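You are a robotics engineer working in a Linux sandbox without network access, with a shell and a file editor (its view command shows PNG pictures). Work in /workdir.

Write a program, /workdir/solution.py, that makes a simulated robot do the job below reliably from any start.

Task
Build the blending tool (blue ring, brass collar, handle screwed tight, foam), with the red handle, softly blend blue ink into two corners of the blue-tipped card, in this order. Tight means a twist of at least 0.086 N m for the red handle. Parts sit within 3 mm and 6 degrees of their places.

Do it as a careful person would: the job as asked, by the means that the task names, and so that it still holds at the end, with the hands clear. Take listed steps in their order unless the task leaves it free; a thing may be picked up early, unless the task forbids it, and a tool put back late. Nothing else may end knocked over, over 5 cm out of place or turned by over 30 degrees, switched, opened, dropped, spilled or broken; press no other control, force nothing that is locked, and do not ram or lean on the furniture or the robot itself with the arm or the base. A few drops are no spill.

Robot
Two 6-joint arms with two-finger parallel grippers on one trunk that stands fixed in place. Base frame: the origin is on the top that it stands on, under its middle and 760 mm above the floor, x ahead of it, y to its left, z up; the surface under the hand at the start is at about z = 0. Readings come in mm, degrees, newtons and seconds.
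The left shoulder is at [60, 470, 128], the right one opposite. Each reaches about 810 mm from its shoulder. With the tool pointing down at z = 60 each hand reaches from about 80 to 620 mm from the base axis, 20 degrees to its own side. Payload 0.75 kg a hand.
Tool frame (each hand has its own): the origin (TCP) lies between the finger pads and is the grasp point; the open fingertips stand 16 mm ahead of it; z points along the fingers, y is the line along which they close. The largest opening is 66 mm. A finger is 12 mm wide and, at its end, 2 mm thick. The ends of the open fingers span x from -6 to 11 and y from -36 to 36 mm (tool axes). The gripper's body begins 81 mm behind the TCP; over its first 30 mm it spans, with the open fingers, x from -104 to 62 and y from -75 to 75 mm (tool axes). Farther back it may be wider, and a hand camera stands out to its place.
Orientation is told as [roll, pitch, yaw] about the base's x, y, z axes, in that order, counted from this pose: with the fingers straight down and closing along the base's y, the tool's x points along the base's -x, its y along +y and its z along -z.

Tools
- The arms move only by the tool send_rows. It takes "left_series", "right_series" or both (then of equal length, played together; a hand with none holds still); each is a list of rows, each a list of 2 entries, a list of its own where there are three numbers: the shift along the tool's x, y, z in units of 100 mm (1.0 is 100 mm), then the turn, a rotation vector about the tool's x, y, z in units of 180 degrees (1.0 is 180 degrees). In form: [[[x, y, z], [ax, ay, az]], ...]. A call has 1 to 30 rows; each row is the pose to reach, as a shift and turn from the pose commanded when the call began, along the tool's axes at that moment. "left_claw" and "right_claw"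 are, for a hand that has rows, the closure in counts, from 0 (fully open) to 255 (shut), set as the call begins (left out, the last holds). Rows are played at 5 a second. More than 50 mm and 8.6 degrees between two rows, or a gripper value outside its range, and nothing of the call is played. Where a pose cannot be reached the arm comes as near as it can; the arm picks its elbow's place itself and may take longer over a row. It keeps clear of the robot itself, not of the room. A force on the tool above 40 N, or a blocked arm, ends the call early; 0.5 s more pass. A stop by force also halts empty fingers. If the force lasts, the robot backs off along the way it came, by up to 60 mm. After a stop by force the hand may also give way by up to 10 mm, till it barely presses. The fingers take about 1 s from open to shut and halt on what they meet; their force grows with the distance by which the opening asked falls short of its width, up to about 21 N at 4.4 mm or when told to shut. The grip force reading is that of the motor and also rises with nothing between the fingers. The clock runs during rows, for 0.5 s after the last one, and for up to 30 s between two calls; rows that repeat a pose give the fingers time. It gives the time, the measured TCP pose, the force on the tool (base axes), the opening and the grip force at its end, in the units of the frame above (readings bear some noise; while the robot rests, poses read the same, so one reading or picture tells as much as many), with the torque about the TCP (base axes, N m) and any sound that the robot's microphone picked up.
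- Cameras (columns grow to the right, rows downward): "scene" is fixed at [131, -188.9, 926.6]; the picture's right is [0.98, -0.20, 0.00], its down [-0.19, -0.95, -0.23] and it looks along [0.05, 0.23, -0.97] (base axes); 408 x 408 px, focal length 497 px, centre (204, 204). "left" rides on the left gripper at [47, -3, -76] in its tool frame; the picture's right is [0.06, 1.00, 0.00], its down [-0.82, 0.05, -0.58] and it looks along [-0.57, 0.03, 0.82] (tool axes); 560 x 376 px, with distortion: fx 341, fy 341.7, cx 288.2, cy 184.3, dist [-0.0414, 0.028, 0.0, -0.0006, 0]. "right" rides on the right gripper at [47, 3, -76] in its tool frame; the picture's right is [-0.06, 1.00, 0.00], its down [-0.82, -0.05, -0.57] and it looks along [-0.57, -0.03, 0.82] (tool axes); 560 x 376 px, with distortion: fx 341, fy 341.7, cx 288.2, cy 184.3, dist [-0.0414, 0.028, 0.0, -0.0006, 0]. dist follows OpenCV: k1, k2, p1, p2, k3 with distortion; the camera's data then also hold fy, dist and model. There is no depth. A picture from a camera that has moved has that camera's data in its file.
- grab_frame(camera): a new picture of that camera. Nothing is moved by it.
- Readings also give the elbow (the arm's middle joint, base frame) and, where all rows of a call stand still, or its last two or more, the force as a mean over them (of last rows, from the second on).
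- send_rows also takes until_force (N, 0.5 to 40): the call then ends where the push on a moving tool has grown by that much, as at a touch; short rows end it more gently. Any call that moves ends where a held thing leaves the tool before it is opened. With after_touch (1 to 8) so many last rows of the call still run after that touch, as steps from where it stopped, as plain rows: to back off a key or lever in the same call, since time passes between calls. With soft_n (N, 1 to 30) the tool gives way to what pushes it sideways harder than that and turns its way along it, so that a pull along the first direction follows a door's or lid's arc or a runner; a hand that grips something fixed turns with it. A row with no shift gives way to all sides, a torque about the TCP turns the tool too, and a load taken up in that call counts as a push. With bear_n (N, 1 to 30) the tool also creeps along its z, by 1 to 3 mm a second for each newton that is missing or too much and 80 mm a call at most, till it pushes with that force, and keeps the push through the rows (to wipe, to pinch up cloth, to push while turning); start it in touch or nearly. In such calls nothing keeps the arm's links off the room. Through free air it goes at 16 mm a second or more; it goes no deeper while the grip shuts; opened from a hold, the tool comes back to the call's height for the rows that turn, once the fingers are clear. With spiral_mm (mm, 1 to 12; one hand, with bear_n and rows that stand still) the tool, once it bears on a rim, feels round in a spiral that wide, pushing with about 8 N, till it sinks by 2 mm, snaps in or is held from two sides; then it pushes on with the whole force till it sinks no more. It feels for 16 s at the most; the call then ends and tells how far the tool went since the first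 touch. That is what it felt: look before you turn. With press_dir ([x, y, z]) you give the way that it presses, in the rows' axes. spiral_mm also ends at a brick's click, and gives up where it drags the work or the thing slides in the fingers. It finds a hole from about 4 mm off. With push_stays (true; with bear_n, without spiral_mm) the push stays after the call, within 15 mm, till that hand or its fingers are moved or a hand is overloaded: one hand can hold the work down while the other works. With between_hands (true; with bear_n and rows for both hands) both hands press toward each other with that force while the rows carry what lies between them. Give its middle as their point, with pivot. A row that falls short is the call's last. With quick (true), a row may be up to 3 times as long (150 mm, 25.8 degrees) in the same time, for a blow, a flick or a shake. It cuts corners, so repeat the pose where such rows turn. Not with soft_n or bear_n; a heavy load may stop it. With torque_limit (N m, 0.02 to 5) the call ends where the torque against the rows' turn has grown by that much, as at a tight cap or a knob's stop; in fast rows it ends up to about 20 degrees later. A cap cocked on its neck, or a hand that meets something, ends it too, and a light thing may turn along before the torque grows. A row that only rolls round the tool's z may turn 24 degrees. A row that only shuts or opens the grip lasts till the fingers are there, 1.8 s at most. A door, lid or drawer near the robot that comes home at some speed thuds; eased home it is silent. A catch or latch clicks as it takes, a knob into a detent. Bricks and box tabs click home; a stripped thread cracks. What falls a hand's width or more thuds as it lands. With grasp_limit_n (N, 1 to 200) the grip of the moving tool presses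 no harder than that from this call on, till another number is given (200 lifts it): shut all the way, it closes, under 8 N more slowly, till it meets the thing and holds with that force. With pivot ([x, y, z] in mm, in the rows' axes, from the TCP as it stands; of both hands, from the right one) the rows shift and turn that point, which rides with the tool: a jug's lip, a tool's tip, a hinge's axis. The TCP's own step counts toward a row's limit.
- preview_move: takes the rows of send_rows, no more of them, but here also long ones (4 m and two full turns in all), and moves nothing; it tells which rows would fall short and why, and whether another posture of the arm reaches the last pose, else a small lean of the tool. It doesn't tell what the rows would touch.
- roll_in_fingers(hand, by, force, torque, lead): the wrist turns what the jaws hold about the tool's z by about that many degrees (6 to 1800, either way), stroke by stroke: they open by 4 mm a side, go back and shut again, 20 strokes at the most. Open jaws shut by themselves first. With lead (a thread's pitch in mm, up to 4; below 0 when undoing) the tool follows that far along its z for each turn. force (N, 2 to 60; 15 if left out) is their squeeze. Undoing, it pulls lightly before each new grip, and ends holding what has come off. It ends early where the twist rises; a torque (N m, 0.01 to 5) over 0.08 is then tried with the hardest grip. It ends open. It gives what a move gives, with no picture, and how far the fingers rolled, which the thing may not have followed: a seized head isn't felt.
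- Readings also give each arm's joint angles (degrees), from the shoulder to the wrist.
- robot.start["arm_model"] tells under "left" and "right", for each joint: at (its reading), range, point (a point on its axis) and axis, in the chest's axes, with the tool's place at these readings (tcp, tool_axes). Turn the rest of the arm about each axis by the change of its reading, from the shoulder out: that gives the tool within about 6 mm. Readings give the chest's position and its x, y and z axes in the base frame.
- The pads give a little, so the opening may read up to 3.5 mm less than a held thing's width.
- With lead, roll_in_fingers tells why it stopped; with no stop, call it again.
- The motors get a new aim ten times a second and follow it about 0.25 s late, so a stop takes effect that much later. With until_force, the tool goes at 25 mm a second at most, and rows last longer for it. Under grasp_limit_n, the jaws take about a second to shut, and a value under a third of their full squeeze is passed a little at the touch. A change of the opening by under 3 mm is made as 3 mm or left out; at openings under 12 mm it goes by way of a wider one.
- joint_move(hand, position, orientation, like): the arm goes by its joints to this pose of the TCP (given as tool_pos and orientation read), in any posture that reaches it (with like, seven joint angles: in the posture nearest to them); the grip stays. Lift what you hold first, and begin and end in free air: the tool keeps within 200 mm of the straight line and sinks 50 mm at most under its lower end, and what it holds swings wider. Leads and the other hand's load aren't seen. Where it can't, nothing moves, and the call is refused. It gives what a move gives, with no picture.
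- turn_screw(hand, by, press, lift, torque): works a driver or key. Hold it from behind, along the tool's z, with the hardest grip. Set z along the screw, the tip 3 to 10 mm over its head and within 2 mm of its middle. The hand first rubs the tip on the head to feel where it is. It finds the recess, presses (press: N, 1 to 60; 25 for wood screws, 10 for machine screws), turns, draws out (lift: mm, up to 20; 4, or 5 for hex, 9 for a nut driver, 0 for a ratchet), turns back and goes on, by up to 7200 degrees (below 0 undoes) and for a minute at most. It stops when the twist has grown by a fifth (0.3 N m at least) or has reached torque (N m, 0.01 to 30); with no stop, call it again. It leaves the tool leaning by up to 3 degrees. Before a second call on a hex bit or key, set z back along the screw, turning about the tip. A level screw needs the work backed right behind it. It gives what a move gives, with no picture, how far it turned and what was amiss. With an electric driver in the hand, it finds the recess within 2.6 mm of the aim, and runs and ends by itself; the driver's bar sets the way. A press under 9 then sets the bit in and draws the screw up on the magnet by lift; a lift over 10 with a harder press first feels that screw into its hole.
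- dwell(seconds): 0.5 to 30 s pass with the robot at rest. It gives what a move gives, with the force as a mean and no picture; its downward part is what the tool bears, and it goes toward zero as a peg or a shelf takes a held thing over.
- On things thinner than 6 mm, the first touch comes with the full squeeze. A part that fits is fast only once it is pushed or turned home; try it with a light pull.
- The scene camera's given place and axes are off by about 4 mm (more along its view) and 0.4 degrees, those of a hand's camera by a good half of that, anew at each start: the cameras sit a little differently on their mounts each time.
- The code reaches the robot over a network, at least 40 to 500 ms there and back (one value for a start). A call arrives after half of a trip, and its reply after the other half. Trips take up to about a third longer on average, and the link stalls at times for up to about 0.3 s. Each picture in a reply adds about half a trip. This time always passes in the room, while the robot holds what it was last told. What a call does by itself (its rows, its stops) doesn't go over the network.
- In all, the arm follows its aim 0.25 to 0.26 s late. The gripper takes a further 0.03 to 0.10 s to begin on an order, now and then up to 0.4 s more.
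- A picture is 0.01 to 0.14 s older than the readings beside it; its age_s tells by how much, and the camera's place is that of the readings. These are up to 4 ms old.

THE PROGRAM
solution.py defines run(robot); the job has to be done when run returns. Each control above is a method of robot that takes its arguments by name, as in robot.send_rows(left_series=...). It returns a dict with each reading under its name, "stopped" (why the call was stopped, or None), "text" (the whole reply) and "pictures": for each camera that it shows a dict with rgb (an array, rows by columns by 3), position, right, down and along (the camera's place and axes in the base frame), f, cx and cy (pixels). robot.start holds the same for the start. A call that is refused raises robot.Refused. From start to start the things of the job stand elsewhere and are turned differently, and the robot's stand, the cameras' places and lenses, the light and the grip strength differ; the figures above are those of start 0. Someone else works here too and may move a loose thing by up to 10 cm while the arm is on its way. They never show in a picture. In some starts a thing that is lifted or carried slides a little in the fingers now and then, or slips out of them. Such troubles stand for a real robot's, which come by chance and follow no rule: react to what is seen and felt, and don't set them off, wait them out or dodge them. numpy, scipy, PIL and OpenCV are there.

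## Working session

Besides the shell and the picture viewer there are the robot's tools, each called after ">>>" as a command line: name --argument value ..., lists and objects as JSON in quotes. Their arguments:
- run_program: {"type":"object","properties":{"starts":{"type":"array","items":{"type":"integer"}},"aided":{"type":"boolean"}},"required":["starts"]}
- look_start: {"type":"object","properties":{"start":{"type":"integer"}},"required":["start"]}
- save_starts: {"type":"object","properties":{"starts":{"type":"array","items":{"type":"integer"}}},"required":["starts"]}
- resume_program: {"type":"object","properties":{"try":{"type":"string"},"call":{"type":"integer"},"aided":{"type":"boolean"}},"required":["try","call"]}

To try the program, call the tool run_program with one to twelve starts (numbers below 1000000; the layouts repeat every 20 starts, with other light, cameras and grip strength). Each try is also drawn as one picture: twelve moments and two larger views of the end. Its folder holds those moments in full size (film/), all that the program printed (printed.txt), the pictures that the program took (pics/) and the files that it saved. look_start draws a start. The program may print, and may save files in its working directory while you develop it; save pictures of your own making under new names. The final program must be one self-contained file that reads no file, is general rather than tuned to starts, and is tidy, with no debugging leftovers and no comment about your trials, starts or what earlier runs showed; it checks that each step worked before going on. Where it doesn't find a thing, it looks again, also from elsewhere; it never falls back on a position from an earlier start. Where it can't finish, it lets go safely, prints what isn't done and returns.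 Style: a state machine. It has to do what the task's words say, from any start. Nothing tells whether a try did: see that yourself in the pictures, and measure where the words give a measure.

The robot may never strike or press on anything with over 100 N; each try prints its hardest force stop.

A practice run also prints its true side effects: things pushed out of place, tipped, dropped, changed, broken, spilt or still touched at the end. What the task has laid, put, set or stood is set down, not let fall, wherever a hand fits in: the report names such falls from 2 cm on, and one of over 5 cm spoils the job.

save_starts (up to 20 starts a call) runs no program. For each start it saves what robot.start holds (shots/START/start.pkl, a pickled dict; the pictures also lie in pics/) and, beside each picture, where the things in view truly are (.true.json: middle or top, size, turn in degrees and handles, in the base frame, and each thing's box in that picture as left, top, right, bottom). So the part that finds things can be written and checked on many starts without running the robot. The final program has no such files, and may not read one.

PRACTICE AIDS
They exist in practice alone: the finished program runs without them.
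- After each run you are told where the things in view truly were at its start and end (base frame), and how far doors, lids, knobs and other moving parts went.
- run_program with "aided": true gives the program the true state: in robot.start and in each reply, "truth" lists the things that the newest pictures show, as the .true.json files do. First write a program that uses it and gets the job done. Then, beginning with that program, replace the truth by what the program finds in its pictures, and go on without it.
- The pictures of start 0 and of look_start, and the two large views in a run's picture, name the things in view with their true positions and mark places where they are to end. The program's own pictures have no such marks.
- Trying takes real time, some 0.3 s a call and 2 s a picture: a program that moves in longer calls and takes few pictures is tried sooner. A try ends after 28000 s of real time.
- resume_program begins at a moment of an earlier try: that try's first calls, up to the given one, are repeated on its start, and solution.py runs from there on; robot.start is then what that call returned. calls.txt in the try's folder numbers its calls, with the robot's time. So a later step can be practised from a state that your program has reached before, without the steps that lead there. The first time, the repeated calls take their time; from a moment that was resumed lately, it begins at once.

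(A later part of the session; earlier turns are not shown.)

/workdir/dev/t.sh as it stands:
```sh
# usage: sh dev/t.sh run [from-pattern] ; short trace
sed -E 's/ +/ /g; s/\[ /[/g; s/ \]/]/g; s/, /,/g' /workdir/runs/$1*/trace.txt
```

```bash
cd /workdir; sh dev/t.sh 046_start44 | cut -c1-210
```

```text
== CALIBRATE call 0 t0 p0 head[300,-142,22]t0y-148 ring[216,-159,4]t0y146 llar[356,-286,4]t0y115 ndle[184,-278,9]t89y-176 disc[287,-238,12]t180y-91
right [1 1 1 1 1 1 1 1 1 1 1 1] [-0.02 -0.21 -0.25 -2.71 2.79 -3.77]
left [1 1 1 1 1 1 1 1 1 1 1] [-0. 0.22 -0.02 3.1 -1.08 1.53]
== SURVEY call 53 t117 p23 head[300,-142,22]t0y-148 ring[216,-159,4]t0y146 llar[356,-286,4]t0y115 ndle[184,-278,9]t89y-176 disc[287,-238,12]t180y-91
{'wooden head': ([296.48,-147.15,-0.]),'blue ring': ([212.41,-163.54,-0.]),'brass collar': ([350.6 ,-291.58,-0.]),'red handle': ([175.23,-253.16,10.5]),'foam': ([282.16,-243.71,9.])}
== INSPECT call 53 t117 p23 head[300,-142,22]t0y-148 ring[216,-159,4]t0y146 llar[356,-286,4]t0y115 ndle[184,-278,9]t89y-176 disc[287,-238,12]t180y-91
examine [296.48 -147.15 21.5] [('wooden head',([296.6 ,-147.16,-0.]),0,0.85),('head with the ring',([296.62,-147.18,-0.]),0,0.18)] #0
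== RING call 58 t137 p25 head[300,-142,22]t0y-148 ring[216,-159,4]t0y146 llar[356,-286,4]t0y115 ndle[184,-278,9]t89y-176 disc[287,-238,12]t180y-91
examine [212.41 -163.54 4.] [('blue ring',([212.47,-163.8 ,-0.]),0,0.94)] #1
grasp blue ring right (([213.97,-161.2 ,17.5]),([0.,0.,-1.]),39.0)
last look blue ring [-0.05 0.17 -0.01] 0.97 #2
at 0.87 [-0.66 -0.17 0.03]
width 23.80
grip blue ring [2.71 0. 17.31] [-0. 0. -1.] (([2.79,0.46,17.57]),([-0.,-0.,-1.]),0.9) (([2.44,0.41,18.39]),([-0.,0.,-1.]),0.91) (([2.33,0.34,18.51]),([0.01,0.01,-1.]),0.92) 23.80 #3
stud [0.09 0.37 -0.] 0.88 #4
over 0.31 [-0.5 0.14 -0.15]
height 37.53 [1.09 0.18 -0.]
seat [1.37 1.02 -0.27]
== INSPECT call 88 t181 p29 head[302,-141,22]t0y-147 ring[302,-140,23]t0y144 llar[356,-286,4]t0y115 ndle[184,-278,9]t89y-176 disc[287,-238,12]t180y-91
examine [298.06 -145.77 21.5] [('wooden head',([298.5 ,-146.16,-0.]),0,0.23),('head with the ring',([298.75,-145.96,0.]),0,0.77),('head with the collar',([298.68,-146. ,-0.]),0,0.17)] #5
== COLLAR call 93 t189 p31 head[302,-141,22]t0y-147 ring[302,-140,23]t0y144 llar[356,-286,4]t0y115 ndle[184,-278,9]t89y-176 disc[287,-238,12]t180y-91
examine [350.6 -291.58 4.] [('brass collar',([350.33,-291.83,-0.]),0,0.89)] #6
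grasp brass collar right (([352.93,-290.33,17.5]),([0.,0.,-1.]),33.0)
last look brass collar [0.14 0.1 0.] 0.86 #7
at 0.21 [-0. 0.3 0.43]
width 17.90
grip brass collar [3.06 0. 17.39] [-0. 0. -1.] (([2.89,0.4 ,17.44]),([-0.,0.,-1.]),0.93) (([2.57,0.33,18.11]),([-0.,0.,-1.]),0.93) (([2.44,0.29,18.1]),([0.02,0.01,-1.]),0.94) 17.90 #8
stud [-0.07 0.29 -0.] 0.81 #9
over 0.33 [-0.71 -0.04 -0.94]
height 37.06 [1.61 0.5 -0.]
seat [1.15 1.37 -0.32]
== INSPECT call 119 t230 p35 head[303,-140,22]t0y-147 ring[303,-139,23]t0y144 llar[303,-139,31]t0y142 ndle[184,-278,9]t89y-176 disc[287,-238,12]t180y-91
examine [299.83 -144.31 21.5] [('head with the ring',([299.81,-145.02,-0.]),0,0.21),('head with the collar',([299.85,-144.86,0.]),0,0.78),('tool',([299.9 ,-144.91,-0.]),0,0.17)] #10
== STAND call 124 t238 p37 head[303,-140,22]t0y-147 ring[303,-139,23]t0y144 llar[303,-139,31]t0y142 ndle[184,-278,9]t89y-176 disc[287,-238,12]t180y-91
examine [178.22 -280.98 9.29] [('red handle',([174.46,-253.71,8.71]),89,0.73)] #11
grasp red handle right (([180.06,-293.31,24.5]),([0.,0.,-1.]),34)
last look red handle [-0.15 0.07 -0.01] 0.77 #12
at 0.21 [0.18 -0.91 -0.46]
width 17.00
grip red handle [-41.17 0. 15.22] [1. -0. -0.01] (([-41.74,0.85,15.92]),([1. ,-0. ,-0.01]),0.8) (([-42.24,0.84,17.01]),([1. ,-0. ,-0.01]),0.86) (([-42.53,1.05,17.04]),([1. ,-0.01,0.02]),0.91) 17.00 #13
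put red handle -2.72 [152.62 -239.16 25.75] [0. 0. -1.] tilt 89.62
!! Trouble with standing the handle up: the right hand was stopped: stopped in row 20 (right hand): the held thing left the tool; the commanded pose is now the measured one
== INSPECT call 141 t275 p41 head[303,-140,22]t0y-147 ring[303,-139,23]t0y144 llar[303,-139,31]t0y142 ndle[78,-144,9]t89y114 disc[287,-238,12]t180y-91
examine [299.85 -144.86 21.5] [('head with the ring',([299.77,-145.01,-0.]),0,0.21),('head with the collar',([299.84,-144.83,0.]),0,0.78),('tool',([299.86,-144.89,-0.]),0,0.17)] #14
== STAND call 146 t284 p43 head[303,-140,22]t0y-147 ring[303,-139,23]t0y144 llar[303,-139,31]t0y142 ndle[78,-144,9]t89y114 disc[287,-238,12]t180y-91
examine [153.2 -240.5 28.] [('red handle',([229.46,-308.14,0.]),0,0.01)] #15
examine [67.64 -147.72 8.99] [('red handle',([47.46,-154.58,8.71]),89,0.72)] #16
grasp red handle right (([95.36,-139.07,15.86]),([-0.48,-0.15,-0.87]),34)
last look red handle [-0.74 -0.29 -0.] 0.94 #17
at 0.25 [-0.54 -0.41 -0.16]
width 17.30
grip red handle [39.26 0. 30.58] [-0.85 0. -0.52] (([38.42,-0.08,31.35]),([-0.85,0. ,-0.52]),0.68) (([38.45,-0.17,33.22]),([-0.85,0. ,-0.52]),0.69) (([35.88,-0.76,35.33]),([-0.76,0.03,-0.65]),0.85) 17.30 #18
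put red handle -0.79 [137.34 -142.28 50.24] [0.64 0.4 -0.65] tilt 0.00
sunk True [1.99 0.68 -0.44]
examine [142.32 -139.18 27.62] [('red handle',([140.37,-143.23,-0.]),0,0.77)] #19
grasp red handle right (([141.24,-142.73,19.]),([0.,0.,-1.]),34)
last look red handle [-0.05 -0.17 -0.01] 0.79 #20
at 0.20 [-0.15 -1.1 -0.59]
width 16.60
grip red handle [0.12 0. 18.32] [0.01 0. -1.] (([0.14,0.41,18.6]),([0.01,-0. ,-1.]),0.72) (([-0.3 ,0.37,20.09]),([0.01,-0. ,-1.]),0.76) (([-0.32,0.39,19.57]),([0.02,0. ,-1.]),0.81) 16.60 #21
stud [-0.05 -0.12 -0.01] 0.80 #22
over 0.60 [0.8 -0.31 -0.32]
height 43.05 [0.65 -0.11 0.01]
grip red handle [0.14 0.41 18.6] [0.01 -0. -1.] (([0.1 ,0.4 ,18.84]),([0.01,-0. ,-1.]),0.72) (([-0.31,0.39,20.08]),([0.01,-0. ,-1.]),0.76) (([-0.34,0.4 ,19.58]),([0.02,0. ,-1.]),0.82) 16.60 #23
stud [-0.56 -0.48 -0.] 0.85 #24
over 0.59 [0.78 -0.31 -0.23]
height 42.85 [0.29 -0.12 0.]
grip red handle [0.1 0.4 18.84] [0.01 -0. -1.] (([0.05,0.39,19.02]),([0.01,-0. ,-1.]),0.73) (([-0.43,0.37,20.39]),([0.01,-0. ,-1.]),0.76) (([-0.36,0.4 ,19.69]),([0.03,-0. ,-1.]),0.81) 16.60 #25
stud [-0.76 -0.71 -0.] 0.83 #26
over 0.59 [1.89 -0.15 -1.57]
height 37.93 [-0.12 0.67 -0.01]
== SCREW call 240 t439 p59 head[303,-140,22]t1y-147 ring[303,-140,23]t1y144 llar[304,-140,31]t1y142 ndle[303,-140,66]t1y29 disc[287,-238,12]t180y-91
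stroke 0.89 [299.7 -145.85 36.81] 16.50
last look red handle [0.37 1.4 -0.01] 0.72 #27
at 0.52 [-0.85 -0.35 -0.02]
width 16.30
stroke 1.78 [299.53 -142.49 36.17] 16.30
last look red handle [0.69 -0.28 -0.01] 0.72 #28
at 0.88 [0.39 1.71 0.01]
width 16.30
stroke 2.67 [300.64 -140.5 35.79] 16.30
last look red handle [1.06 0.36 -0.01] 0.66 #29
at 0.32 [-0.05 0.3 0.01]
width 16.50
stroke 3.56 [302.46 -137.62 34.86] 16.50
last look red handle [0.74 0.55 -0.01] 0.68 #30
at 0.21 [-0.59 -0.24 -2.24]
width 16.50
stroke 4.45 [303.2 -135.67 34.58] 16.30
== TIGHTEN call 299 t539 p63 head[300,-130,22]t0y39 ring[300,-130,23]t0y-29 llar[300,-130,31]t0y-32 ndle[300,-130,63]t0y-128 disc[287,-238,12]t180y-91
examine [303.2 -135.67 45.5] [('tool',([296.9 ,-135.52,-0.01]),0,0.76)] #31
grasp tool right (([297.76,-135.02,53.99]),([0.,0.,-1.]),34)
last look tool [-0. -0.15 -0.02] 0.76 #32
at 0.71 [-0.24 -0.42 -0.96]
width 16.60
stayed 0.23
grip tool [0.27 0. 52.95] [0.01 0. -1.] (([0.04,0.4 ,53.97]),([0.01,0. ,-1.]),0.67) (([-0.13,0.4 ,54.36]),([0.01,0. ,-1.]),0.69) (([-0.16,0.22,54.3]),([0.01,0. ,-1.]),0.69) 16.60 #33
[0. 0.04 0.08 -0.03 0.02 0.04 -0.01 -0. -0.04 0.06 -0.04 -0.01 0.06 -0.04 0.05]
head seen [2.14 -0.53 -0.43] [1. -0.02 0.] 0.73 #34
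head held [0.94 0.53 0.61] 29.60
[0.2 0.12 0.08 0.06 0.17 0.12 0.12 0.13 0.17 0.16 0.08 0.09 0.17 0.02 0.14]
twist 0.14 16.50 29.60
grip tool [0.04 0.4 53.97] [0.01 0. -1.] (([0.94,0.35,54.13]),([0.01,0. ,-1.]),0.63) (([0.9 ,0.36,54.23]),([0.01,0. ,-1.]),0.63) (([0.94,0.24,54.6]),([0.,0.,-1.]),0.65) 16.50 #35
put tool -0.07 [301.32 -159.65 54.12] [-0.01 -0. -1.] tilt 0.00
sunk True [0.52 1.8 -0.97]
== INSPECT call 377 t653 p71 head[304,-153,22]t0y114 ring[304,-153,23]t0y45 llar[304,-153,31]t0y43 ndle[304,-153,63]t0y-84 disc[287,-238,12]t180y-91
examine [300.55 -158.15 44.53] [('tool',([300.32,-158.25,-0.01]),0,0.74),('tool with the foam',([300.25,-157.94,-0.01]),0,0.45)] #36
== FOAM call 382 t660 p73 head[304,-153,22]t0y114 ring[304,-153,23]t0y45 llar[304,-153,31]t0y43 ndle[304,-153,63]t0y-84 disc[287,-238,12]t180y-91
examine [282.16 -243.71 11.8] [('foam',([282.26,-243.78,9.]),0,0.91)] #37
grasp tool right (([301.18,-157.74,53.99]),([0.,0.,-1.]),34)
last look tool [-0.06 0.06 -0.02] 0.70 #38
at 0.25 [0.07 -0.06 0.33]
width 16.50
grip tool [1.33 0. 54.] [-0.01 -0. -1.] (([1.31,0.31,54.58]),([-0.01,0. ,-1.]),0.66) (([1.15,0.29,55.02]),([-0.01,0. ,-1.]),0.66) (([0.78,0.25,55.09]),([0.01,0. ,-1.]),0.71) 16.50 #39
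foam seen [0.25 -0.09 0.] 0.81 #40
foam touch True [-1.06 -2.14 -5.15]
put tool with the foam -0.11 [220.8 -37.91 60.15] [0. -0.02 -1.] tilt 0.00
sunk True [0.64 0.95 -4.74]
== INSPECT call 420 t725 p77 head[223,-34,28]t0y147 ring[223,-35,29]t0y78 llar[223,-35,37]t0y76 ndle[223,-34,69]t0y-50 disc[222,-32,3]t180y-51
examine [220.68 -39.05 43.55] [('tool',([220.95,-38.9 ,-0.]),0,0.5),('tool with the foam',([221.21,-38.83,0.]),0,0.72)] #41
== HAND_OVER call 425 t733 p79 head[223,-34,28]t0y147 ring[223,-35,29]t0y78 llar[223,-35,37]t0y76 ndle[223,-34,69]t0y-50 disc[222,-32,3]t180y-51
grasp tool with the foam left (([221.7,-39.7,59.6]),([0.,0.,-1.]),34)
last look tool with the foam [0.06 -0.54 -0.01] 0.72 #42
at 0.64 [-0.59 1.21 -5.19]
width 17.60
grip tool with the foam [-0.05 0. 54.34] [0. 0. -1.] (([-0.33,-0.35,55.12]),([0.,0.,-1.]),0.56) (([-0.46,-0.34,55.34]),([0.,0.,-1.]),0.58) (([-0.49,-0.73,54.37]),([0.02,0.01,-1.]),0.66) 17.60 #43
== INK call 436 t762 p81 head[224,-31,38]t1y148 ring[224,-32,39]t1y79 llar[224,-32,47]t1y77 ndle[224,-32,79]t1y-49 disc[223,-29,13]t179y-50
grip tool with the foam [-0.33 -0.35 55.12] [0. 0. -1.] (([-0.45,-0.35,55.4]),([0.,0.,-1.]),0.58) (([-0.49,-0.35,55.47]),([0.,0.,-1.]),0.59) (([-0.49,-0.78,54.7]),([0.01,0.01,-1.]),0.66) 17.60 #44
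grip tool with the foam [-0.45 -0.35 55.4] [0. 0. -1.] (([-0.48,-0.34,55.32]),([0.,0.,-1.]),0.6) (([-0.47,-0.35,55.29]),([0.,0.,-1.]),0.61) (([-0.34,-0.7 ,54.46]),([0.01,0.01,-1.]),0.65) 17.60 #45
watch open ink pad [209.59 214.25 5.] 121.03 1.00 #46
tap True [0.18 -0.45 -0.49] -3.03
tap True [0.44 -0.26 -0.53] -1.90
== BLEND call 453 t797 p83 head[209,219,73]t1y150 ring[209,219,74]t1y81 llar[209,219,82]t1y79 ndle[209,219,114]t1y-48 disc[208,221,48]t179y-48
corners [(-0.0,([218.19,17.97,0.5])),(-0.0,([359.58,123.74,0.5])),(-1.2,([219.9 ,125.96,0.5]))]
grip tool with the foam [-0.48 -0.34 55.32] [0. 0. -1.] (([-0.04,-0.39,54.87]),([0.,0.,-1.]),0.61) (([0.09,-0.41,54.52]),([0.,0.,-1.]),0.61) (([0.09,-0.42,54.48]),([0.,0.,-1.]),0.62) 17.40 #47
grip tool with the foam [-0.04 -0.39 54.87] [0. 0. -1.] (([0.1 ,-0.41,54.49]),([0.,0.,-1.]),0.65) (([0.13,-0.41,54.44]),([0.,0.,-1.]),0.65) (([0.14,-0.47,54.45]),([0.,0.,-1.]),0.65) 17.40 #48
watch blue-tipped card [288.86 70.87 0.5] 178.98 1.00 #49
tint 0 0.00 [0.0,0.0] 0
brush 2.40 [1,-1,1,-1,1,-1,1,-1] [1.34 0.65 -0.92]
== BLEND call 469 t835 p85 head[228,36,56]t7y144 ring[228,36,58]t7y75 llar[228,35,66]t7y72 ndle[230,32,98]t7y-54 disc[226,41,32]t173y-54
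grip tool with the foam [0.1 -0.41 54.49] [0. 0. -1.] (([2.75,-0.53,54.35]),([0.,0.,-1.]),0.4) (([2.86,-0.52,53.94]),([0.,0.,-1.]),0.41) (([4.87,-0.51,54.1]),([-0.14,0. ,-0.99]),0.6) 17.40 #50
grip tool with the foam [4.87 -0.51 54.1] [-0.14 0. -0.99] (([4.83,-0.47,54.5]),([-0.14,0. ,-0.99]),0.58) (([4.78,-0.47,54.68]),([-0.14,0. ,-0.99]),0.59) (([3.88,-0.61,53.5]),([-0.1 ,0.01,-1.]),0.65) 17.40 #51
watch blue-tipped card [297.08 77.4 0.5] 178.47 1.00 #52
tint 0 0.06 [0.05,0.06] 1
!! Trouble with blending two corners: the tool has slid in the fingers
put tool with the foam -0.15 [397.72 181.72 54.64] [0.12 -0.07 -0.99] tilt 0.00
sunk True [2.93 -0.56 -1.65]
== INSPECT call 497 t879 p87 head[401,188,28]t0y-175 ring[401,187,29]t0y116 llar[402,187,37]t0y114 ndle[401,188,69]t0y-13 disc[399,189,3]t180y-13
examine [403.06 179.37 46.72] [('tool',([402.3,180. ,-0.]),0,0.51),('tool with the foam',([402.6 ,180.13,0.01]),0,0.73)] #53
== HAND_OVER call 502 t886 p89 head[401,188,28]t0y-175 ring[401,187,29]t0y116 llar[402,187,37]t0y114 ndle[401,188,69]t0y-13 disc[399,189,3]t180y-13
grasp tool with the foam left (([403.1 ,181. ,59.61]),([0.,0.,-1.]),34)
last look tool with the foam [-0.32 0.34 -0.01] 0.72 #54
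at 0.09 [-0.26 0.18 0.24]
width 16.30
grip tool with the foam [0.69 0. 58.82] [0.01 0. -1.] (([2.49,-0.06,59.]),([0.01,0. ,-1.]),0.37) (([-0.23,-0.16,77.47]),([0.01,-0. ,-1.]),0.55) (([-0.47,0.24,75.29]),([0.03,-0.01,-1.]),0.63) 13.40 #55
== BLEND call 514 t909 p91 head[401,187,28]t1y-177 ring[401,187,30]t1y114 llar[401,187,38]t1y112 ndle[401,187,70]t1y-15 disc[399,188,4]t179y-15
grip tool with the foam [-0.47 0.24 75.29] [0.03 -0.01 -1.] (([-0.43,0.06,75.26]),([0.03,-0.01,-1.]),0.65) (([-0.44,0.06,75.26]),([0.03,-0.01,-1.]),0.65) (([-0.37,-0.09,76.16]),([0.02,-0. ,-1.]),0.66) 13.40 #56
grip tool with the foam [-0.43 0.06 75.26] [0.03 -0.01 -1.] (([-0.48,0.07,75.2]),([0.03,-0.01,-1.]),0.65) (([-0.43,0.07,74.98]),([0.03,-0.01,-1.]),0.65) (([-0.42,0.12,75.4]),([0.03,-0.01,-1.]),0.66) 13.40 #57
watch blue-tipped card [297.22 77.48 0.5] 178.35 1.00 #58
tint 0 0.06 [nan,0.06] 1
brush 3.10 [-1,1,-1,-1,-1,1,-1,1] [0.74 -0.89 -0.22]
== BLEND call 532 t955 p93 head[262,38,60]t6y51 ring[261,38,62]t6y-17 llar[261,37,69]t6y-19 ndle[264,34,101]t6y-146 disc[262,41,35]t174y-146
grip tool with the foam [-0.48 0.07 75.2] [0.03 -0.01 -1.] (([1.51,-0.16,75.22]),([0.03,-0.01,-1.]),0.43) (([-0.33,0.15,81.16]),([0.03,-0.01,-1.]),0.45) (([6.09,-0.17,76.66]),([-0.09,-0.01,-1.]),0.61) 13.40 #59
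grip tool with the foam [6.09 -0.17 76.66] [-0.09 -0.01 -1.] (([5.98,-0.17,76.89]),([-0.09,-0.01,-1.]),0.61) (([5.93,-0.16,77.06]),([-0.09,-0.01,-1.]),0.61) (([5.66,-0.38,75.8]),([-0.07,-0. ,-1.]),0.63) 13.40 #
watch blue-tipped card [285.63 72.51 0.5] 178.19 1.00 #61
tint 0 0.08 [0.08,0.07] 2
!! Trouble with blending two corners: the tool has slid in the fingers
put tool with the foam -0.12 [379.95 181.38 77.11] [0.04 -0.08 -1.] tilt 0.00
sunk True [1.81 0.06 -1.7]
== INSPECT call 559 t997 p95 head[381,188,28]t0y61 ring[381,188,29]t0y-7 llar[381,188,37]t0y-9 ndle[381,188,69]t0y-136 disc[383,189,3]t180y-137
examine [382.12 179.7 46.62] [('tool',([382.13,181.51,-0.]),0,0.49),('tool with the foam',([382.12,181.18,0.01]),0,0.67)] #62
== HAND_OVER call 564 t1005 p97 head[381,188,28]t0y61 ring[381,188,29]t0y-7 llar[381,188,37]t0y-9 ndle[381,188,69]t0y-136 disc[383,189,3]t180y-137
grasp tool with the foam left (([381.25,180.68,59.61]),([0.,0.,-1.]),34)
last look tool with the foam [-0.19 -0.22 -0.01] 0.78 #63
at 0.48 [-0.69 -0.44 -1.11]
width 16.60
grip tool with the foam [1.77 0. 57.46] [-0. 0. -1.] (([0.44,-0.22,57.57]),([-0.,0.,-1.]),0.6) (([0.42,-0.22,57.61]),([-0.,0.,-1.]),0.6) (([0.46,-0.45,56.77]),([0.01,0. ,-1.]),0.69) 16.60 #64
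== BLEND call 576 t1026 p99 head[382,188,46]t0y61 ring[381,187,48]t0y-7 llar[381,187,56]t0y-9 ndle[382,187,88]t0y-136 disc[383,189,21]t180y-137
grip tool with the foam [0.44 -0.22 57.57] [-0. 0. -1.] (([0.55,-0.31,57.57]),([-0.,0.,-1.]),0.6) (([0.55,-0.31,57.57]),([-0.,0.,-1.]),0.6) (([0.6 ,-0.45,56.33]),([0.01,0. ,-1.]),0.66) 16.50 #65
< truncated lines 181-186 >
....26,57.68]),([-0.,0.,-1.]),0.62) (([0.64,-0.27,57.67]),([-0.,0.,-1.]),0.62) (([0.54,-0.5 ,56.9]),([0.01,0. ,-1.]),0.67) 16.50 #69
watch open ink pad [209.97 214. 5.] 121.60 1.00 #70
tap True [0.27 -0.64 -0.33] -2.06
== BLEND call 592 t1071 p103 head[209,219,72]t0y151 ring[209,219,74]t0y82 llar[209,218,82]t0y80 ndle[209,219,114]t0y-47 disc[208,221,48]t180y-47
grip tool with the foam [0.64 -0.26 57.68] [-0. 0. -1.] (([0.81,-0.31,57.36]),([-0.,0.,-1.]),0.61) (([0.86,-0.3 ,57.27]),([-0.,0.,-1.]),0.61) (([0.83,-0.26,57.12]),([-0.,-0.,-1.]),0.61) 16.50 #71
grip tool with the foam [0.81 -0.31 57.36] [-0. 0. -1.] (([0.86,-0.27,57.28]),([-0.,0.,-1.]),0.66) (([0.86,-0.27,57.27]),([-0.,0.,-1.]),0.65) (([0.85,-0.25,57.18]),([-0.,-0.,-1.]),0.65) 16.50 #72
watch blue-tipped card [285.84 72.39 0.5] 178.07 1.00 #73
tint 0 0.08 [0.08,0.08] 0
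brush 3.10 [1,-1,1,-1,1,-1,1,-1] [0.6 1.26 -1.19]
== BLEND call 608 t1109 p105 head[223,44,56]t2y137 ring[223,44,58]t2y68 llar[223,43,66]t2y66 ndle[223,43,98]t2y-61 disc[222,47,32]t178y-61
grip tool with the foam [0.86 -0.27 57.28] [-0. 0. -1.] (([1.2,-0.3,56.8]),([-0.,0.,-1.]),0.58) (([1.27,-0.3 ,56.63]),([-0.,0.,-1.]),0.58) (([1.38,-0.13,57.03]),([-0.01,-0. ,-1.]),0.59) 16.30 #74
grip tool with the foam [1.2 -0.3 56.8] [-0. 0. -1.] (([1.26,-0.31,56.62]),([-0.,0.,-1.]),0.62) (([1.29,-0.3 ,56.55]),([-0.,0.,-1.]),0.62) (([1.38,-0.2 ,57.06]),([-0.01,-0. ,-1.]),0.62) 16.30 #75
watch blue-tipped card [269.75 66.78 0.5] 173.54 1.00 #76
tint 0 0.13 [0.13,0.11] 1
brush 3.80 [1,-1,1,1,1,-1,1,1] [1.36 -0.07 -1.23]
== BLEND call 624 t1147 p107 head[233,33,59]t4y132 ring[232,32,60]t4y64 llar[233,31,68]t4y62 ndle[233,30,100]t4y-68 disc[232,37,35]t176y-66
grip tool with the foam [1.26 -0.31 56.62] [-0. 0. -1.] (([1.74,-0.34,56.18]),([-0.,0.,-1.]),0.5) (([1.85,-0.33,55.87]),([-0.,0.,-1.]),0.5) (([2.79,-0.24,57.26]),([-0.04,-0. ,-1.]),0.59) 16.20 #77
grip tool with the foam [1.74 -0.34 56.18] [-0. 0. -1.] (([1.75,-0.36,56.14]),([-0.,0.,-1.]),0.54) (([1.77,-0.35,56.1]),([-0.,0.,-1.]),0.53) (([2.84,-0.18,57.48]),([-0.05,-0. ,-1.]),0.63) 16.20 #78
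watch blue-tipped card [270.64 74.56 0.5] 174.46 0.52 #79
tint 0 nan [nan,nan] 2
grip tool with the foam [1.75 -0.36 56.14] [-0. 0. -1.] (([1.75,-0.3 ,56.02]),([-0.,0.,-1.]),0.54) (([1.8 ,-0.29,55.94]),([-0.,0.,-1.]),0.54) (([2.84,-0.09,57.59]),([-0.05,-0. ,-1.]),0.64) 16.20 #80
grip tool with the foam [1.75 -0.3 56.02] [-0. 0. -1.] (([1.88,-0.33,55.82]),([-0.,0.,-1.]),0.53) (([1.94,-0.32,55.69]),([-0.,0.,-1.]),0.54) (([2.91,-0.21,56.65]),([-0.04,-0. ,-1.]),0.64) 16.20 #81
watch blue-tipped card [270.63 74.47 0.5] 174.16 0.38 #82
grip tool with the foam [1.88 -0.33 55.82] [-0. 0. -1.] (([1.86,-0.36,55.79]),([-0.,0.,-1.]),0.52) (([1.87,-0.36,55.77]),([-0.,0.,-1.]),0.53) (([2.84,-0.16,57.2]),([-0.04,-0. ,-1.]),0.65) 16.20 #83
grip tool with the foam [2.84 -0.16 57.2] [-0.04 -0. -1.] (([2.92,-0.15,57.06]),([-0.04,-0. ,-1.]),0.66) (([2.94,-0.16,57.03]),([-0.04,-0. ,-1.]),0.66) (([2.95,-0.12,57.25]),([-0.05,-0. ,-1.]),0.67) 16.20 #84
grip tool with the foam [2.92 -0.15 57.06] [-0.04 -0. -1.] (([2.93,-0.18,56.74]),([-0.04,-0. ,-1.]),0.61) (([2.96,-0.19,56.68]),([-0.04,-0. ,-1.]),0.6) (([3. ,-0.16,56.84]),([-0.05,-0. ,-1.]),0.61) 16.20 #85
== BLEND call 639 t1195 p114 head[276,411,195]t13y116 ring[276,411,196]t13y47 llar[276,409,204]t13y45 ndle[276,402,235]t13y-85 disc[276,419,171]t167y-82
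grip tool with the foam [2.93 -0.18 56.74] [-0.04 -0. -1.] (([2.87,-0.16,57.05]),([-0.04,-0. ,-1.]),0.63) (([2.84,-0.16,57.09]),([-0.04,-0. ,-1.]),0.63) (([2.86,-0.08,57.16]),([-0.04,-0. ,-1.]),0.62) 16.20 #86
grip tool with the foam [2.87 -0.16 57.05] [-0.04 -0. -1.] (([2.82,-0.16,57.08]),([-0.04,-0. ,-1.]),0.62) (([2.82,-0.16,57.09]),([-0.04,-0. ,-1.]),0.62) (([2.85,-0.16,57.28]),([-0.05,-0. ,-1.]),0.62) 16.20 #87
watch blue-tipped card [288.25 72.79 0.5] 174.25 1.00 #88
tint 0 0.15 [0.14,0.15] 2
== INK call 644 t1210 p116 head[333,72,101]t4y115 ring[332,71,102]t4y47 llar[333,70,110]t4y45 ndle[333,69,142]t4y-85 disc[333,75,76]t176y-83
grip tool with the foam [2.82 -0.16 57.08] [-0.04 -0. -1.] (([2.82,-0.12,57.26]),([-0.04,-0. ,-1.]),0.64) (([2.81,-0.12,57.31]),([-0.04,-0. ,-1.]),0.64) (([2.8 ,-0.03,57.29]),([-0.04,-0. ,-1.]),0.64) 16.20 #89
grip tool with the foam [2.82 -0.12 57.26] [-0.04 -0. -1.] (([2.88,-0.14,56.97]),([-0.04,-0. ,-1.]),0.63) (([2.95,-0.15,56.72]),([-0.04,-0. ,-1.]),0.64) (([2.95,-0.22,56.86]),([-0.05,-0. ,-1.]),0.64) 16.20 #90
watch open ink pad [209.63 214.22 5.] 121.94 1.00 #91
tap True [1.02 0.1 0.18] -3.96
== BLEND call 656 t1238 p118 head[208,220,72]t2y145 ring[208,219,73]t2y77 llar[209,219,81]t2y75 ndle[209,219,113]t2y-56 disc[207,222,47]t178y-53
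grip tool with the foam [2.88 -0.14 56.97] [-0.04 -0. -1.] (([3.16,-0.14,56.66]),([-0.04,-0. ,-1.]),0.6) (([3.19,-0.14,56.6]),([-0.04,-0. ,-1.]),0.6) (([3.33,-0.12,57.02]),([-0.05,-0. ,-1.]),0.61) 16.20 #92
grip tool with the foam [3.16 -0.14 56.66] [-0.04 -0. -1.] (([3.11,-0.18,56.67]),([-0.04,-0. ,-1.]),0.61) (([3.12,-0.18,56.66]),([-0.04,-0. ,-1.]),0.6) (([3.32,-0.1 ,57.35]),([-0.06,-0. ,-1.]),0.64) 16.20 #93
watch blue-tipped card [288.28 72.81 0.5] 174.35 1.00 #94
tint 0 0.15 [0.15,0.15] 0
brush 3.80 [1,-1,1,-1,1,-1,1,-1] [0.88 -0.43 -0.36]
== BLEND call 672 t1276 p120 head[222,57,57]t3y133 ring[222,57,59]t3y66 llar[222,56,67]t3y63 ndle[222,55,99]t3y-68 disc[221,60,33]t177y-65
grip tool with the foam [3.11 -0.18 56.67] [-0.04 -0. -1.] (([3.32,-0.18,56.35]),([-0.04,-0. ,-1.]),0.57) (([3.36,-0.18,56.28]),([-0.04,-0. ,-1.]),0.58) (([3.75,-0.07,56.98]),([-0.06,-0. ,-1.]),0.62) 16.20 #95
grip tool with the foam [3.32 -0.18 56.35] [-0.04 -0. -1.] (([3.35,-0.18,56.3]),([-0.04,-0. ,-1.]),0.58) (([3.37,-0.17,56.27]),([-0.04,-0. ,-1.]),0.58) (([3.77,-0.03,57.21]),([-0.07,-0.01,-1.]),0.63) 16.20 #96
watch blue-tipped card [291.37 84.37 0.5] 167.17 1.00 #97
tint 0 0.25 [0.25,0.25] 1
brush 3.80 [-1,1,-1,1,-1,1,-1,1] [0.34 0.55 0.42]
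== BLEND call 688 t1314 p122 head[251,61,60]t3y134 ring[251,60,61]t3y66 llar[251,59,69]t3y64 ndle[252,58,101]t3y-68 disc[250,64,35]t177y-64
grip tool with the foam [3.35 -0.18 56.3] [-0.04 -0. -1.] (([3.54,-0.17,56.02]),([-0.04,-0. ,-1.]),0.53) (([3.57,-0.17,55.96]),([-0.04,-0. ,-1.]),0.53) (([4.21,-0.09,56.94]),([-0.07,-0. ,-1.]),0.62) 16.20 #98
grip tool with the foam [3.54 -0.17 56.02] [-0.04 -0. -1.] (([3.51,-0.2 ,56.11]),([-0.04,-0. ,-1.]),0.53) (([3.49,-0.2 ,56.13]),([-0.04,-0. ,-1.]),0.53) (([4.21,-0.09,57.21]),([-0.07,-0. ,-1.]),0.63) 16.20 #99
watch blue-tipped card [287.08 79.15 0.5] 169.00 0.98 #100
tint 0 0.28 [0.28,0.28] 2
== INK call 692 t1323 p124 head[308,134,105]t5y144 ring[308,133,106]t5y77 llar[309,133,114]t5y74 ndle[310,131,146]t5y-58 disc[307,138,81]t175y-54
grip tool with the foam [3.51 -0.2 56.11] [-0.04 -0. -1.] (([3.63,-0.18,55.88]),([-0.04,-0. ,-1.]),0.54) (([3.64,-0.18,55.83]),([-0.04,-0. ,-1.]),0.54) (([4.23,-0.05,56.81]),([-0.07,-0. ,-1.]),0.63) 16.20 #101
grip tool with the foam [3.63 -0.18 55.88] [-0.04 -0. -1.] (([3.57,-0.19,55.99]),([-0.04,-0. ,-1.]),0.55) (([3.54,-0.19,56.03]),([-0.04,-0. ,-1.]),0.55) (([4.23,-0.13,57.1]),([-0.07,-0. ,-1.]),0.67) 16.20 #102
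watch open ink pad [209.63 214.73 5.] 122.26 0.99 #103
tap True [1.81 -3.57 0.1] -6.66
== BLEND call 705 t1352 p126 head[208,220,70]t4y145 ring[208,219,71]t4y77 llar[209,219,79]t4y75 ndle[210,218,111]t4y-58 disc[207,223,45]t176y-53
grip tool with the foam [3.57 -0.19 55.99] [-0.04 -0. -1.] (([3.57,-0.14,55.99]),([-0.04,-0. ,-1.]),0.45) (([3.59,-0.15,55.93]),([-0.04,-0. ,-1.]),0.45) (([4.96,-0.32,57.15]),([-0.09,0. ,-1.]),0.55) 16.20 #104
grip tool with the foam [3.57 -0.14 55.99] [-0.04 -0. -1.] (([3.58,-0.23,55.93]),([-0.04,-0. ,-1.]),0.47) (([3.59,-0.23,55.9]),([-0.04,-0. ,-1.]),0.47) (([5.15,-0.25,57.28]),([-0.1,-0. ,-1.]),0.61) 16.20 #105
watch blue-tipped card [287.06 79.09 0.5] 168.83 1.00 #106
tint 0 0.31 [0.28,0.31] 0
brush 3.80 [1,-1,1,-1] [0.48 -0.15 -0.99]
== BLEND call 717 t1382 p128 head[222,63,61]t3y133 ring[222,63,62]t3y65 llar[223,62,70]t3y63 ndle[223,61,102]t3y-70 disc[221,67,36]t177y-65
grip tool with the foam [5.15 -0.25 57.28] [-0.1 -0. -1.] (([5.55,-0.2 ,56.55]),([-0.1,-0. ,-1.]),0.58) (([5.63,-0.21,56.38]),([-0.1,-0. ,-1.]),0.59) (([5.9 ,-0.28,56.83]),([-0.11,-0. ,-0.99]),0.62) 16.20 #107
grip tool with the foam [5.55 -0.2 56.55] [-0.1 -0. -1.] (([5.55,-0.24,56.47]),([-0.1,-0. ,-1.]),0.61) (([5.56,-0.24,56.45]),([-0.1,-0. ,-1.]),0.61) (([5.91,-0.25,57.16]),([-0.12,-0. ,-0.99]),0.64) 16.20 #108
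watch blue-tipped card [293.1 79.26 0.5] 168.57 0.98 #109
tint 0 0.31 [0.31,0.28] 1
brush 4.00 [-1,1,-1,1] [-0.59 -0.57 1.01]
== BLEND call 729 t1411 p130 head[217,51,58]t7y134 ring[217,50,59]t7y66 llar[217,49,67]t7y64 ndle[218,46,99]t7y-69 disc[215,56,33]t173y-64
grip tool with the foam [5.55 -0.24 56.47] [-0.1 -0. -1.] (([5.72,-0.17,56.13]),([-0.1,-0. ,-1.]),0.47) (([5.79,-0.17,56.02]),([-0.1,-0. ,-1.]),0.47) (([9.39,-0.11,55.73]),([-0.21,-0. ,-0.98]),0.57) 16.20 #110
grip tool with the foam [5.72 -0.17 56.13] [-0.1 -0. -1.] (([5.78,-0.27,56.]),([-0.1,-0. ,-1.]),0.46) (([5.82,-0.27,55.93]),([-0.1,-0. ,-1.]),0.45) (([7.51,-0.33,57.63]),([-0.16,0. ,-0.99]),0.58) 16.20 #111
watch blue-tipped card [296.47 82.37 0.5] 166.51 0.98 #112
tint 0 0.29 [0.29,0.29] 2
!! Trouble with blending two corners: the tool has slid in the fingers
put tool with the foam -0.14 [379.45 181.5 58.1] [0.08 -0.13 -0.99] tilt 0.00
sunk True [2.79 0.93 -0.58]
== INSPECT call 755 t1452 p132 head[382,189,28]t0y145 ring[383,189,29]t0y77 llar[383,189,37]t0y75 ndle[382,189,69]t0y-58 disc[382,191,3]t180y-53
examine [382.91 180.88 47.74] [('tool',([383.71,182.23,-0.]),0,0.5),('tool with the foam',([383.42,182.11,0.01]),0,0.7)] #113
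== HAND_OVER call 760 t1460 p134 head[382,189,28]t0y145 ring[383,189,29]t0y77 llar[383,189,37]t0y75 ndle[382,189,69]t0y-58 disc[382,191,3]t180y-53
grasp tool with the foam left (([382.55,181.61,59.61]),([0.,0.,-1.]),34)
last look tool with the foam [-0.25 0.1 -0.01] 0.75 #114
at 0.82 [-0.94 -1.11 -0.85]
width 16.60
grip tool with the foam [2.92 0. 57.21] [-0.01 -0. -1.] (([1.94,-0.22,57.26]),([-0.01,0. ,-1.]),0.68) (([1.94,-0.22,57.27]),([-0.01,0. ,-1.]),0.68) (([1.43,-0.43,56.41]),([0.01,0. ,-1.]),0.75) 16.60 #115
== BLEND call 771 t1480 p136 head[383,189,47]t1y145 ring[383,188,48]t1y77 llar[383,188,56]t1y75 ndle[383,188,88]t1y-58 disc[382,191,22]t179y-53
grip tool with the foam [1.94 -0.22 57.26] [-0.01 0. -1.] (([1.85,-0.25,57.43]),([-0.01,0. ,-1.]),0.64) (([1.8 ,-0.24,57.56]),([-0.01,0. ,-1.]),0.64) (([1.44,-0.27,56.57]),([0.01,0. ,-1.]),0.71) 16.60 #116
grip tool with the foam [1.85 -0.25 57.43] [-0.01 0. -1.] (([1.7 ,-0.32,57.43]),([-0.01,0. ,-1.]),0.64) (([1.7 ,-0.32,57.42]),([-0.01,0. ,-1.]),0.65) (([1.37,-0.45,56.57]),([0.01,0. ,-1.]),0.75) 16.60 #117
watch blue-tipped card [295.96 82.51 0.5] 166.61 1.00 #118
tint 0 0.35 [0.28,0.35] 2
== BLEND call 775 t1493 p138 head[265,-27,98]t1y115 ring[265,-27,99]t1y47 llar[265,-28,107]t1y45 ndle[265,-27,139]t1y-89 disc[266,-24,73]t179y-83
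grip tool with the foam [1.7 -0.32 57.43] [-0.01 0. -1.] (([1.73,-0.3 ,57.39]),([-0.01,0. ,-1.]),0.7) (([1.73,-0.3 ,57.38]),([-0.01,0. ,-1.]),0.69) (([1.44,-0.36,56.59]),([0.01,0. ,-1.]),0.73) 16.60 #119
grip tool with the foam [1.73 -0.3 57.39] [-0.01 0. -1.] (([1.68,-0.24,57.53]),([-0.01,0. ,-1.]),0.64) (([1.66,-0.24,57.58]),([-0.01,0. ,-1.]),0.64) (([1.42,-0.39,56.76]),([0.01,0. ,-1.]),0.69) 16.60 #120
watch blue-tipped card [296.22 82.4 0.5] 166.50 1.00 #121
tint 2 0.00 [0.0,0.0] 2
brush 4.00 [1,-1,1,-1,1,-1,1,-1] [-0.5 -0.19 1.86]
== BLEND call 791 t1536 p140 head[354,112,61]t2y-112 ring[354,112,63]t2y-180 llar[355,112,71]t2y178 ndle[355,111,103]t2y45 disc[352,111,37]t178y50
grip tool with the foam [1.68 -0.24 57.53] [-0.01 0. -1.] (([2.26,-0.26,57.19]),([-0.01,0. ,-1.]),0.63) (([2.36,-0.26,56.88]),([-0.01,0. ,-1.]),0.63) (([2.58,-0.31,57.26]),([-0.02,0. ,-1.]),0.65) 16.60 #122
grip tool with the foam [2.26 -0.26 57.19] [-0.01 0. -1.] (([2.24,-0.24,57.22]),([-0.01,0. ,-1.]),0.65) (([2.24,-0.24,57.21]),([-0.01,0. ,-1.]),0.65) (([2.34,-0.32,57.4]),([-0.01,0. ,-1.]),0.65) 16.60 #123
watch blue-tipped card [286.02 74.53 0.5] 165.46 1.00 #124
tint 2 0.15 [0.15,0.14] 3
brush 4.00 [1,-1,1,1,1,-1,1,-1] [0.37 -0.2 -0.07]
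== BLEND call 807 t1574 p142 head[330,122,60]t2y-113 ring[330,122,62]t2y179 llar[331,122,70]t2y177 ndle[331,121,102]t2y44 disc[328,121,36]t178y49
grip tool with the foam [2.24 -0.24 57.22] [-0.01 0. -1.] (([2.47,-0.3 ,56.73]),([-0.01,0. ,-1.]),0.66) (([2.51,-0.3 ,56.63]),([-0.01,0. ,-1.]),0.66) (([2.65,-0.21,56.99]),([-0.02,-0. ,-1.]),0.68) 16.60 #125
grip tool with the foam [2.47 -0.3 56.73] [-0.01 0. -1.] (([2.42,-0.26,56.82]),([-0.01,0. ,-1.]),0.64) (([2.4 ,-0.27,56.88]),([-0.01,0. ,-1.]),0.64) (([2.47,-0.21,57.1]),([-0.01,-0. ,-1.]),0.64) 16.60 #126
watch blue-tipped card [279.2 71.18 0.5] 165.97 0.96 #127
tint 2 0.24 [0.24,0.23] 4
brush 4.00 [1,-1,1,1,1,-1,1,1] [-0.76 0.86 0.5]
== BLEND call 823 t1612 p144 head[348,104,60]t3y-114 ring[349,104,61]t3y178 llar[349,104,69]t3y176 ndle[350,102,101]t3y43 disc[346,103,35]t177y48
grip tool with the foam [2.42 -0.26 56.82] [-0.01 0. -1.] (([2.8 ,-0.29,56.63]),([-0.01,0. ,-1.]),0.6) (([2.9 ,-0.32,56.31]),([-0.01,0. ,-1.]),0.6) (([3.24,-0.54,57.03]),([-0.03,0.01,-1.]),0.65) 16.60 #128
grip tool with the foam [2.8 -0.29 56.63] [-0.01 0. -1.] (([2.79,-0.25,56.57]),([-0.01,0. ,-1.]),0.62) (([2.79,-0.25,56.56]),([-0.01,0. ,-1.]),0.62) (([3.02,-0.49,57.22]),([-0.02,0.01,-1.]),0.65) 16.60 #129
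watch blue-tipped card [296.82 81.37 0.5] 166.01 1.00 #130
tint 2 0.32 [0.32,0.31] 5
brush 4.00 [1,-1,1,-1] [0.23 0.03 -0.33]
== BLEND call 835 t1640 p146 head[362,90,59]t2y-112 ring[362,90,60]t2y-180 llar[362,90,68]t2y178 ndle[363,89,101]t2y46 disc[359,90,34]t178y50
grip tool with the foam [2.79 -0.25 56.57] [-0.01 0. -1.] (([2.85,-0.29,56.37]),([-0.01,0. ,-1.]),0.64) (([2.86,-0.3 ,56.36]),([-0.01,0. ,-1.]),0.64) (([3.12,-0.41,57.1]),([-0.02,0. ,-1.]),0.68) 16.60 #131
grip tool with the foam [2.85 -0.29 56.37] [-0.01 0. -1.] (([2.83,-0.28,56.38]),([-0.01,0. ,-1.]),0.64) (([2.83,-0.28,56.4]),([-0.01,0. ,-1.]),0.64) (([2.96,-0.35,56.9]),([-0.02,0. ,-1.]),0.66) 16.60 #132
watch blue-tipped card [295.11 77.48 0.5] 164.16 1.00 #133
tint 2 0.43 [0.43,0.42] 6
== PUT_AWAY call 839 t1648 p148 head[382,199,105]t2y-94 ring[382,200,106]t2y-161 llar[383,200,114]t2y-164 ndle[383,199,146]t2y64 disc[380,198,80]t178y68
put tool with the foam -0.02 [221.43 -41.95 56.4] [0. -0.01 -1.] tilt 0.00
sunk True [2.08 -0.02 -0.09]
== INSPECT call 850 t1671 p148 head[224,-34,28]t0y-124 ring[225,-34,29]t0y169 llar[225,-34,37]t0y166 ndle[224,-34,69]t0y34 disc[223,-35,3]t180y39
examine [222.1 -40.02 48.2] [('tool',([222.49,-38.2 ,-0.]),0,0.49),('tool with the foam',([222.67,-38.42,0.]),0,0.7)] #134
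!! The job is done.
== end call 857
```

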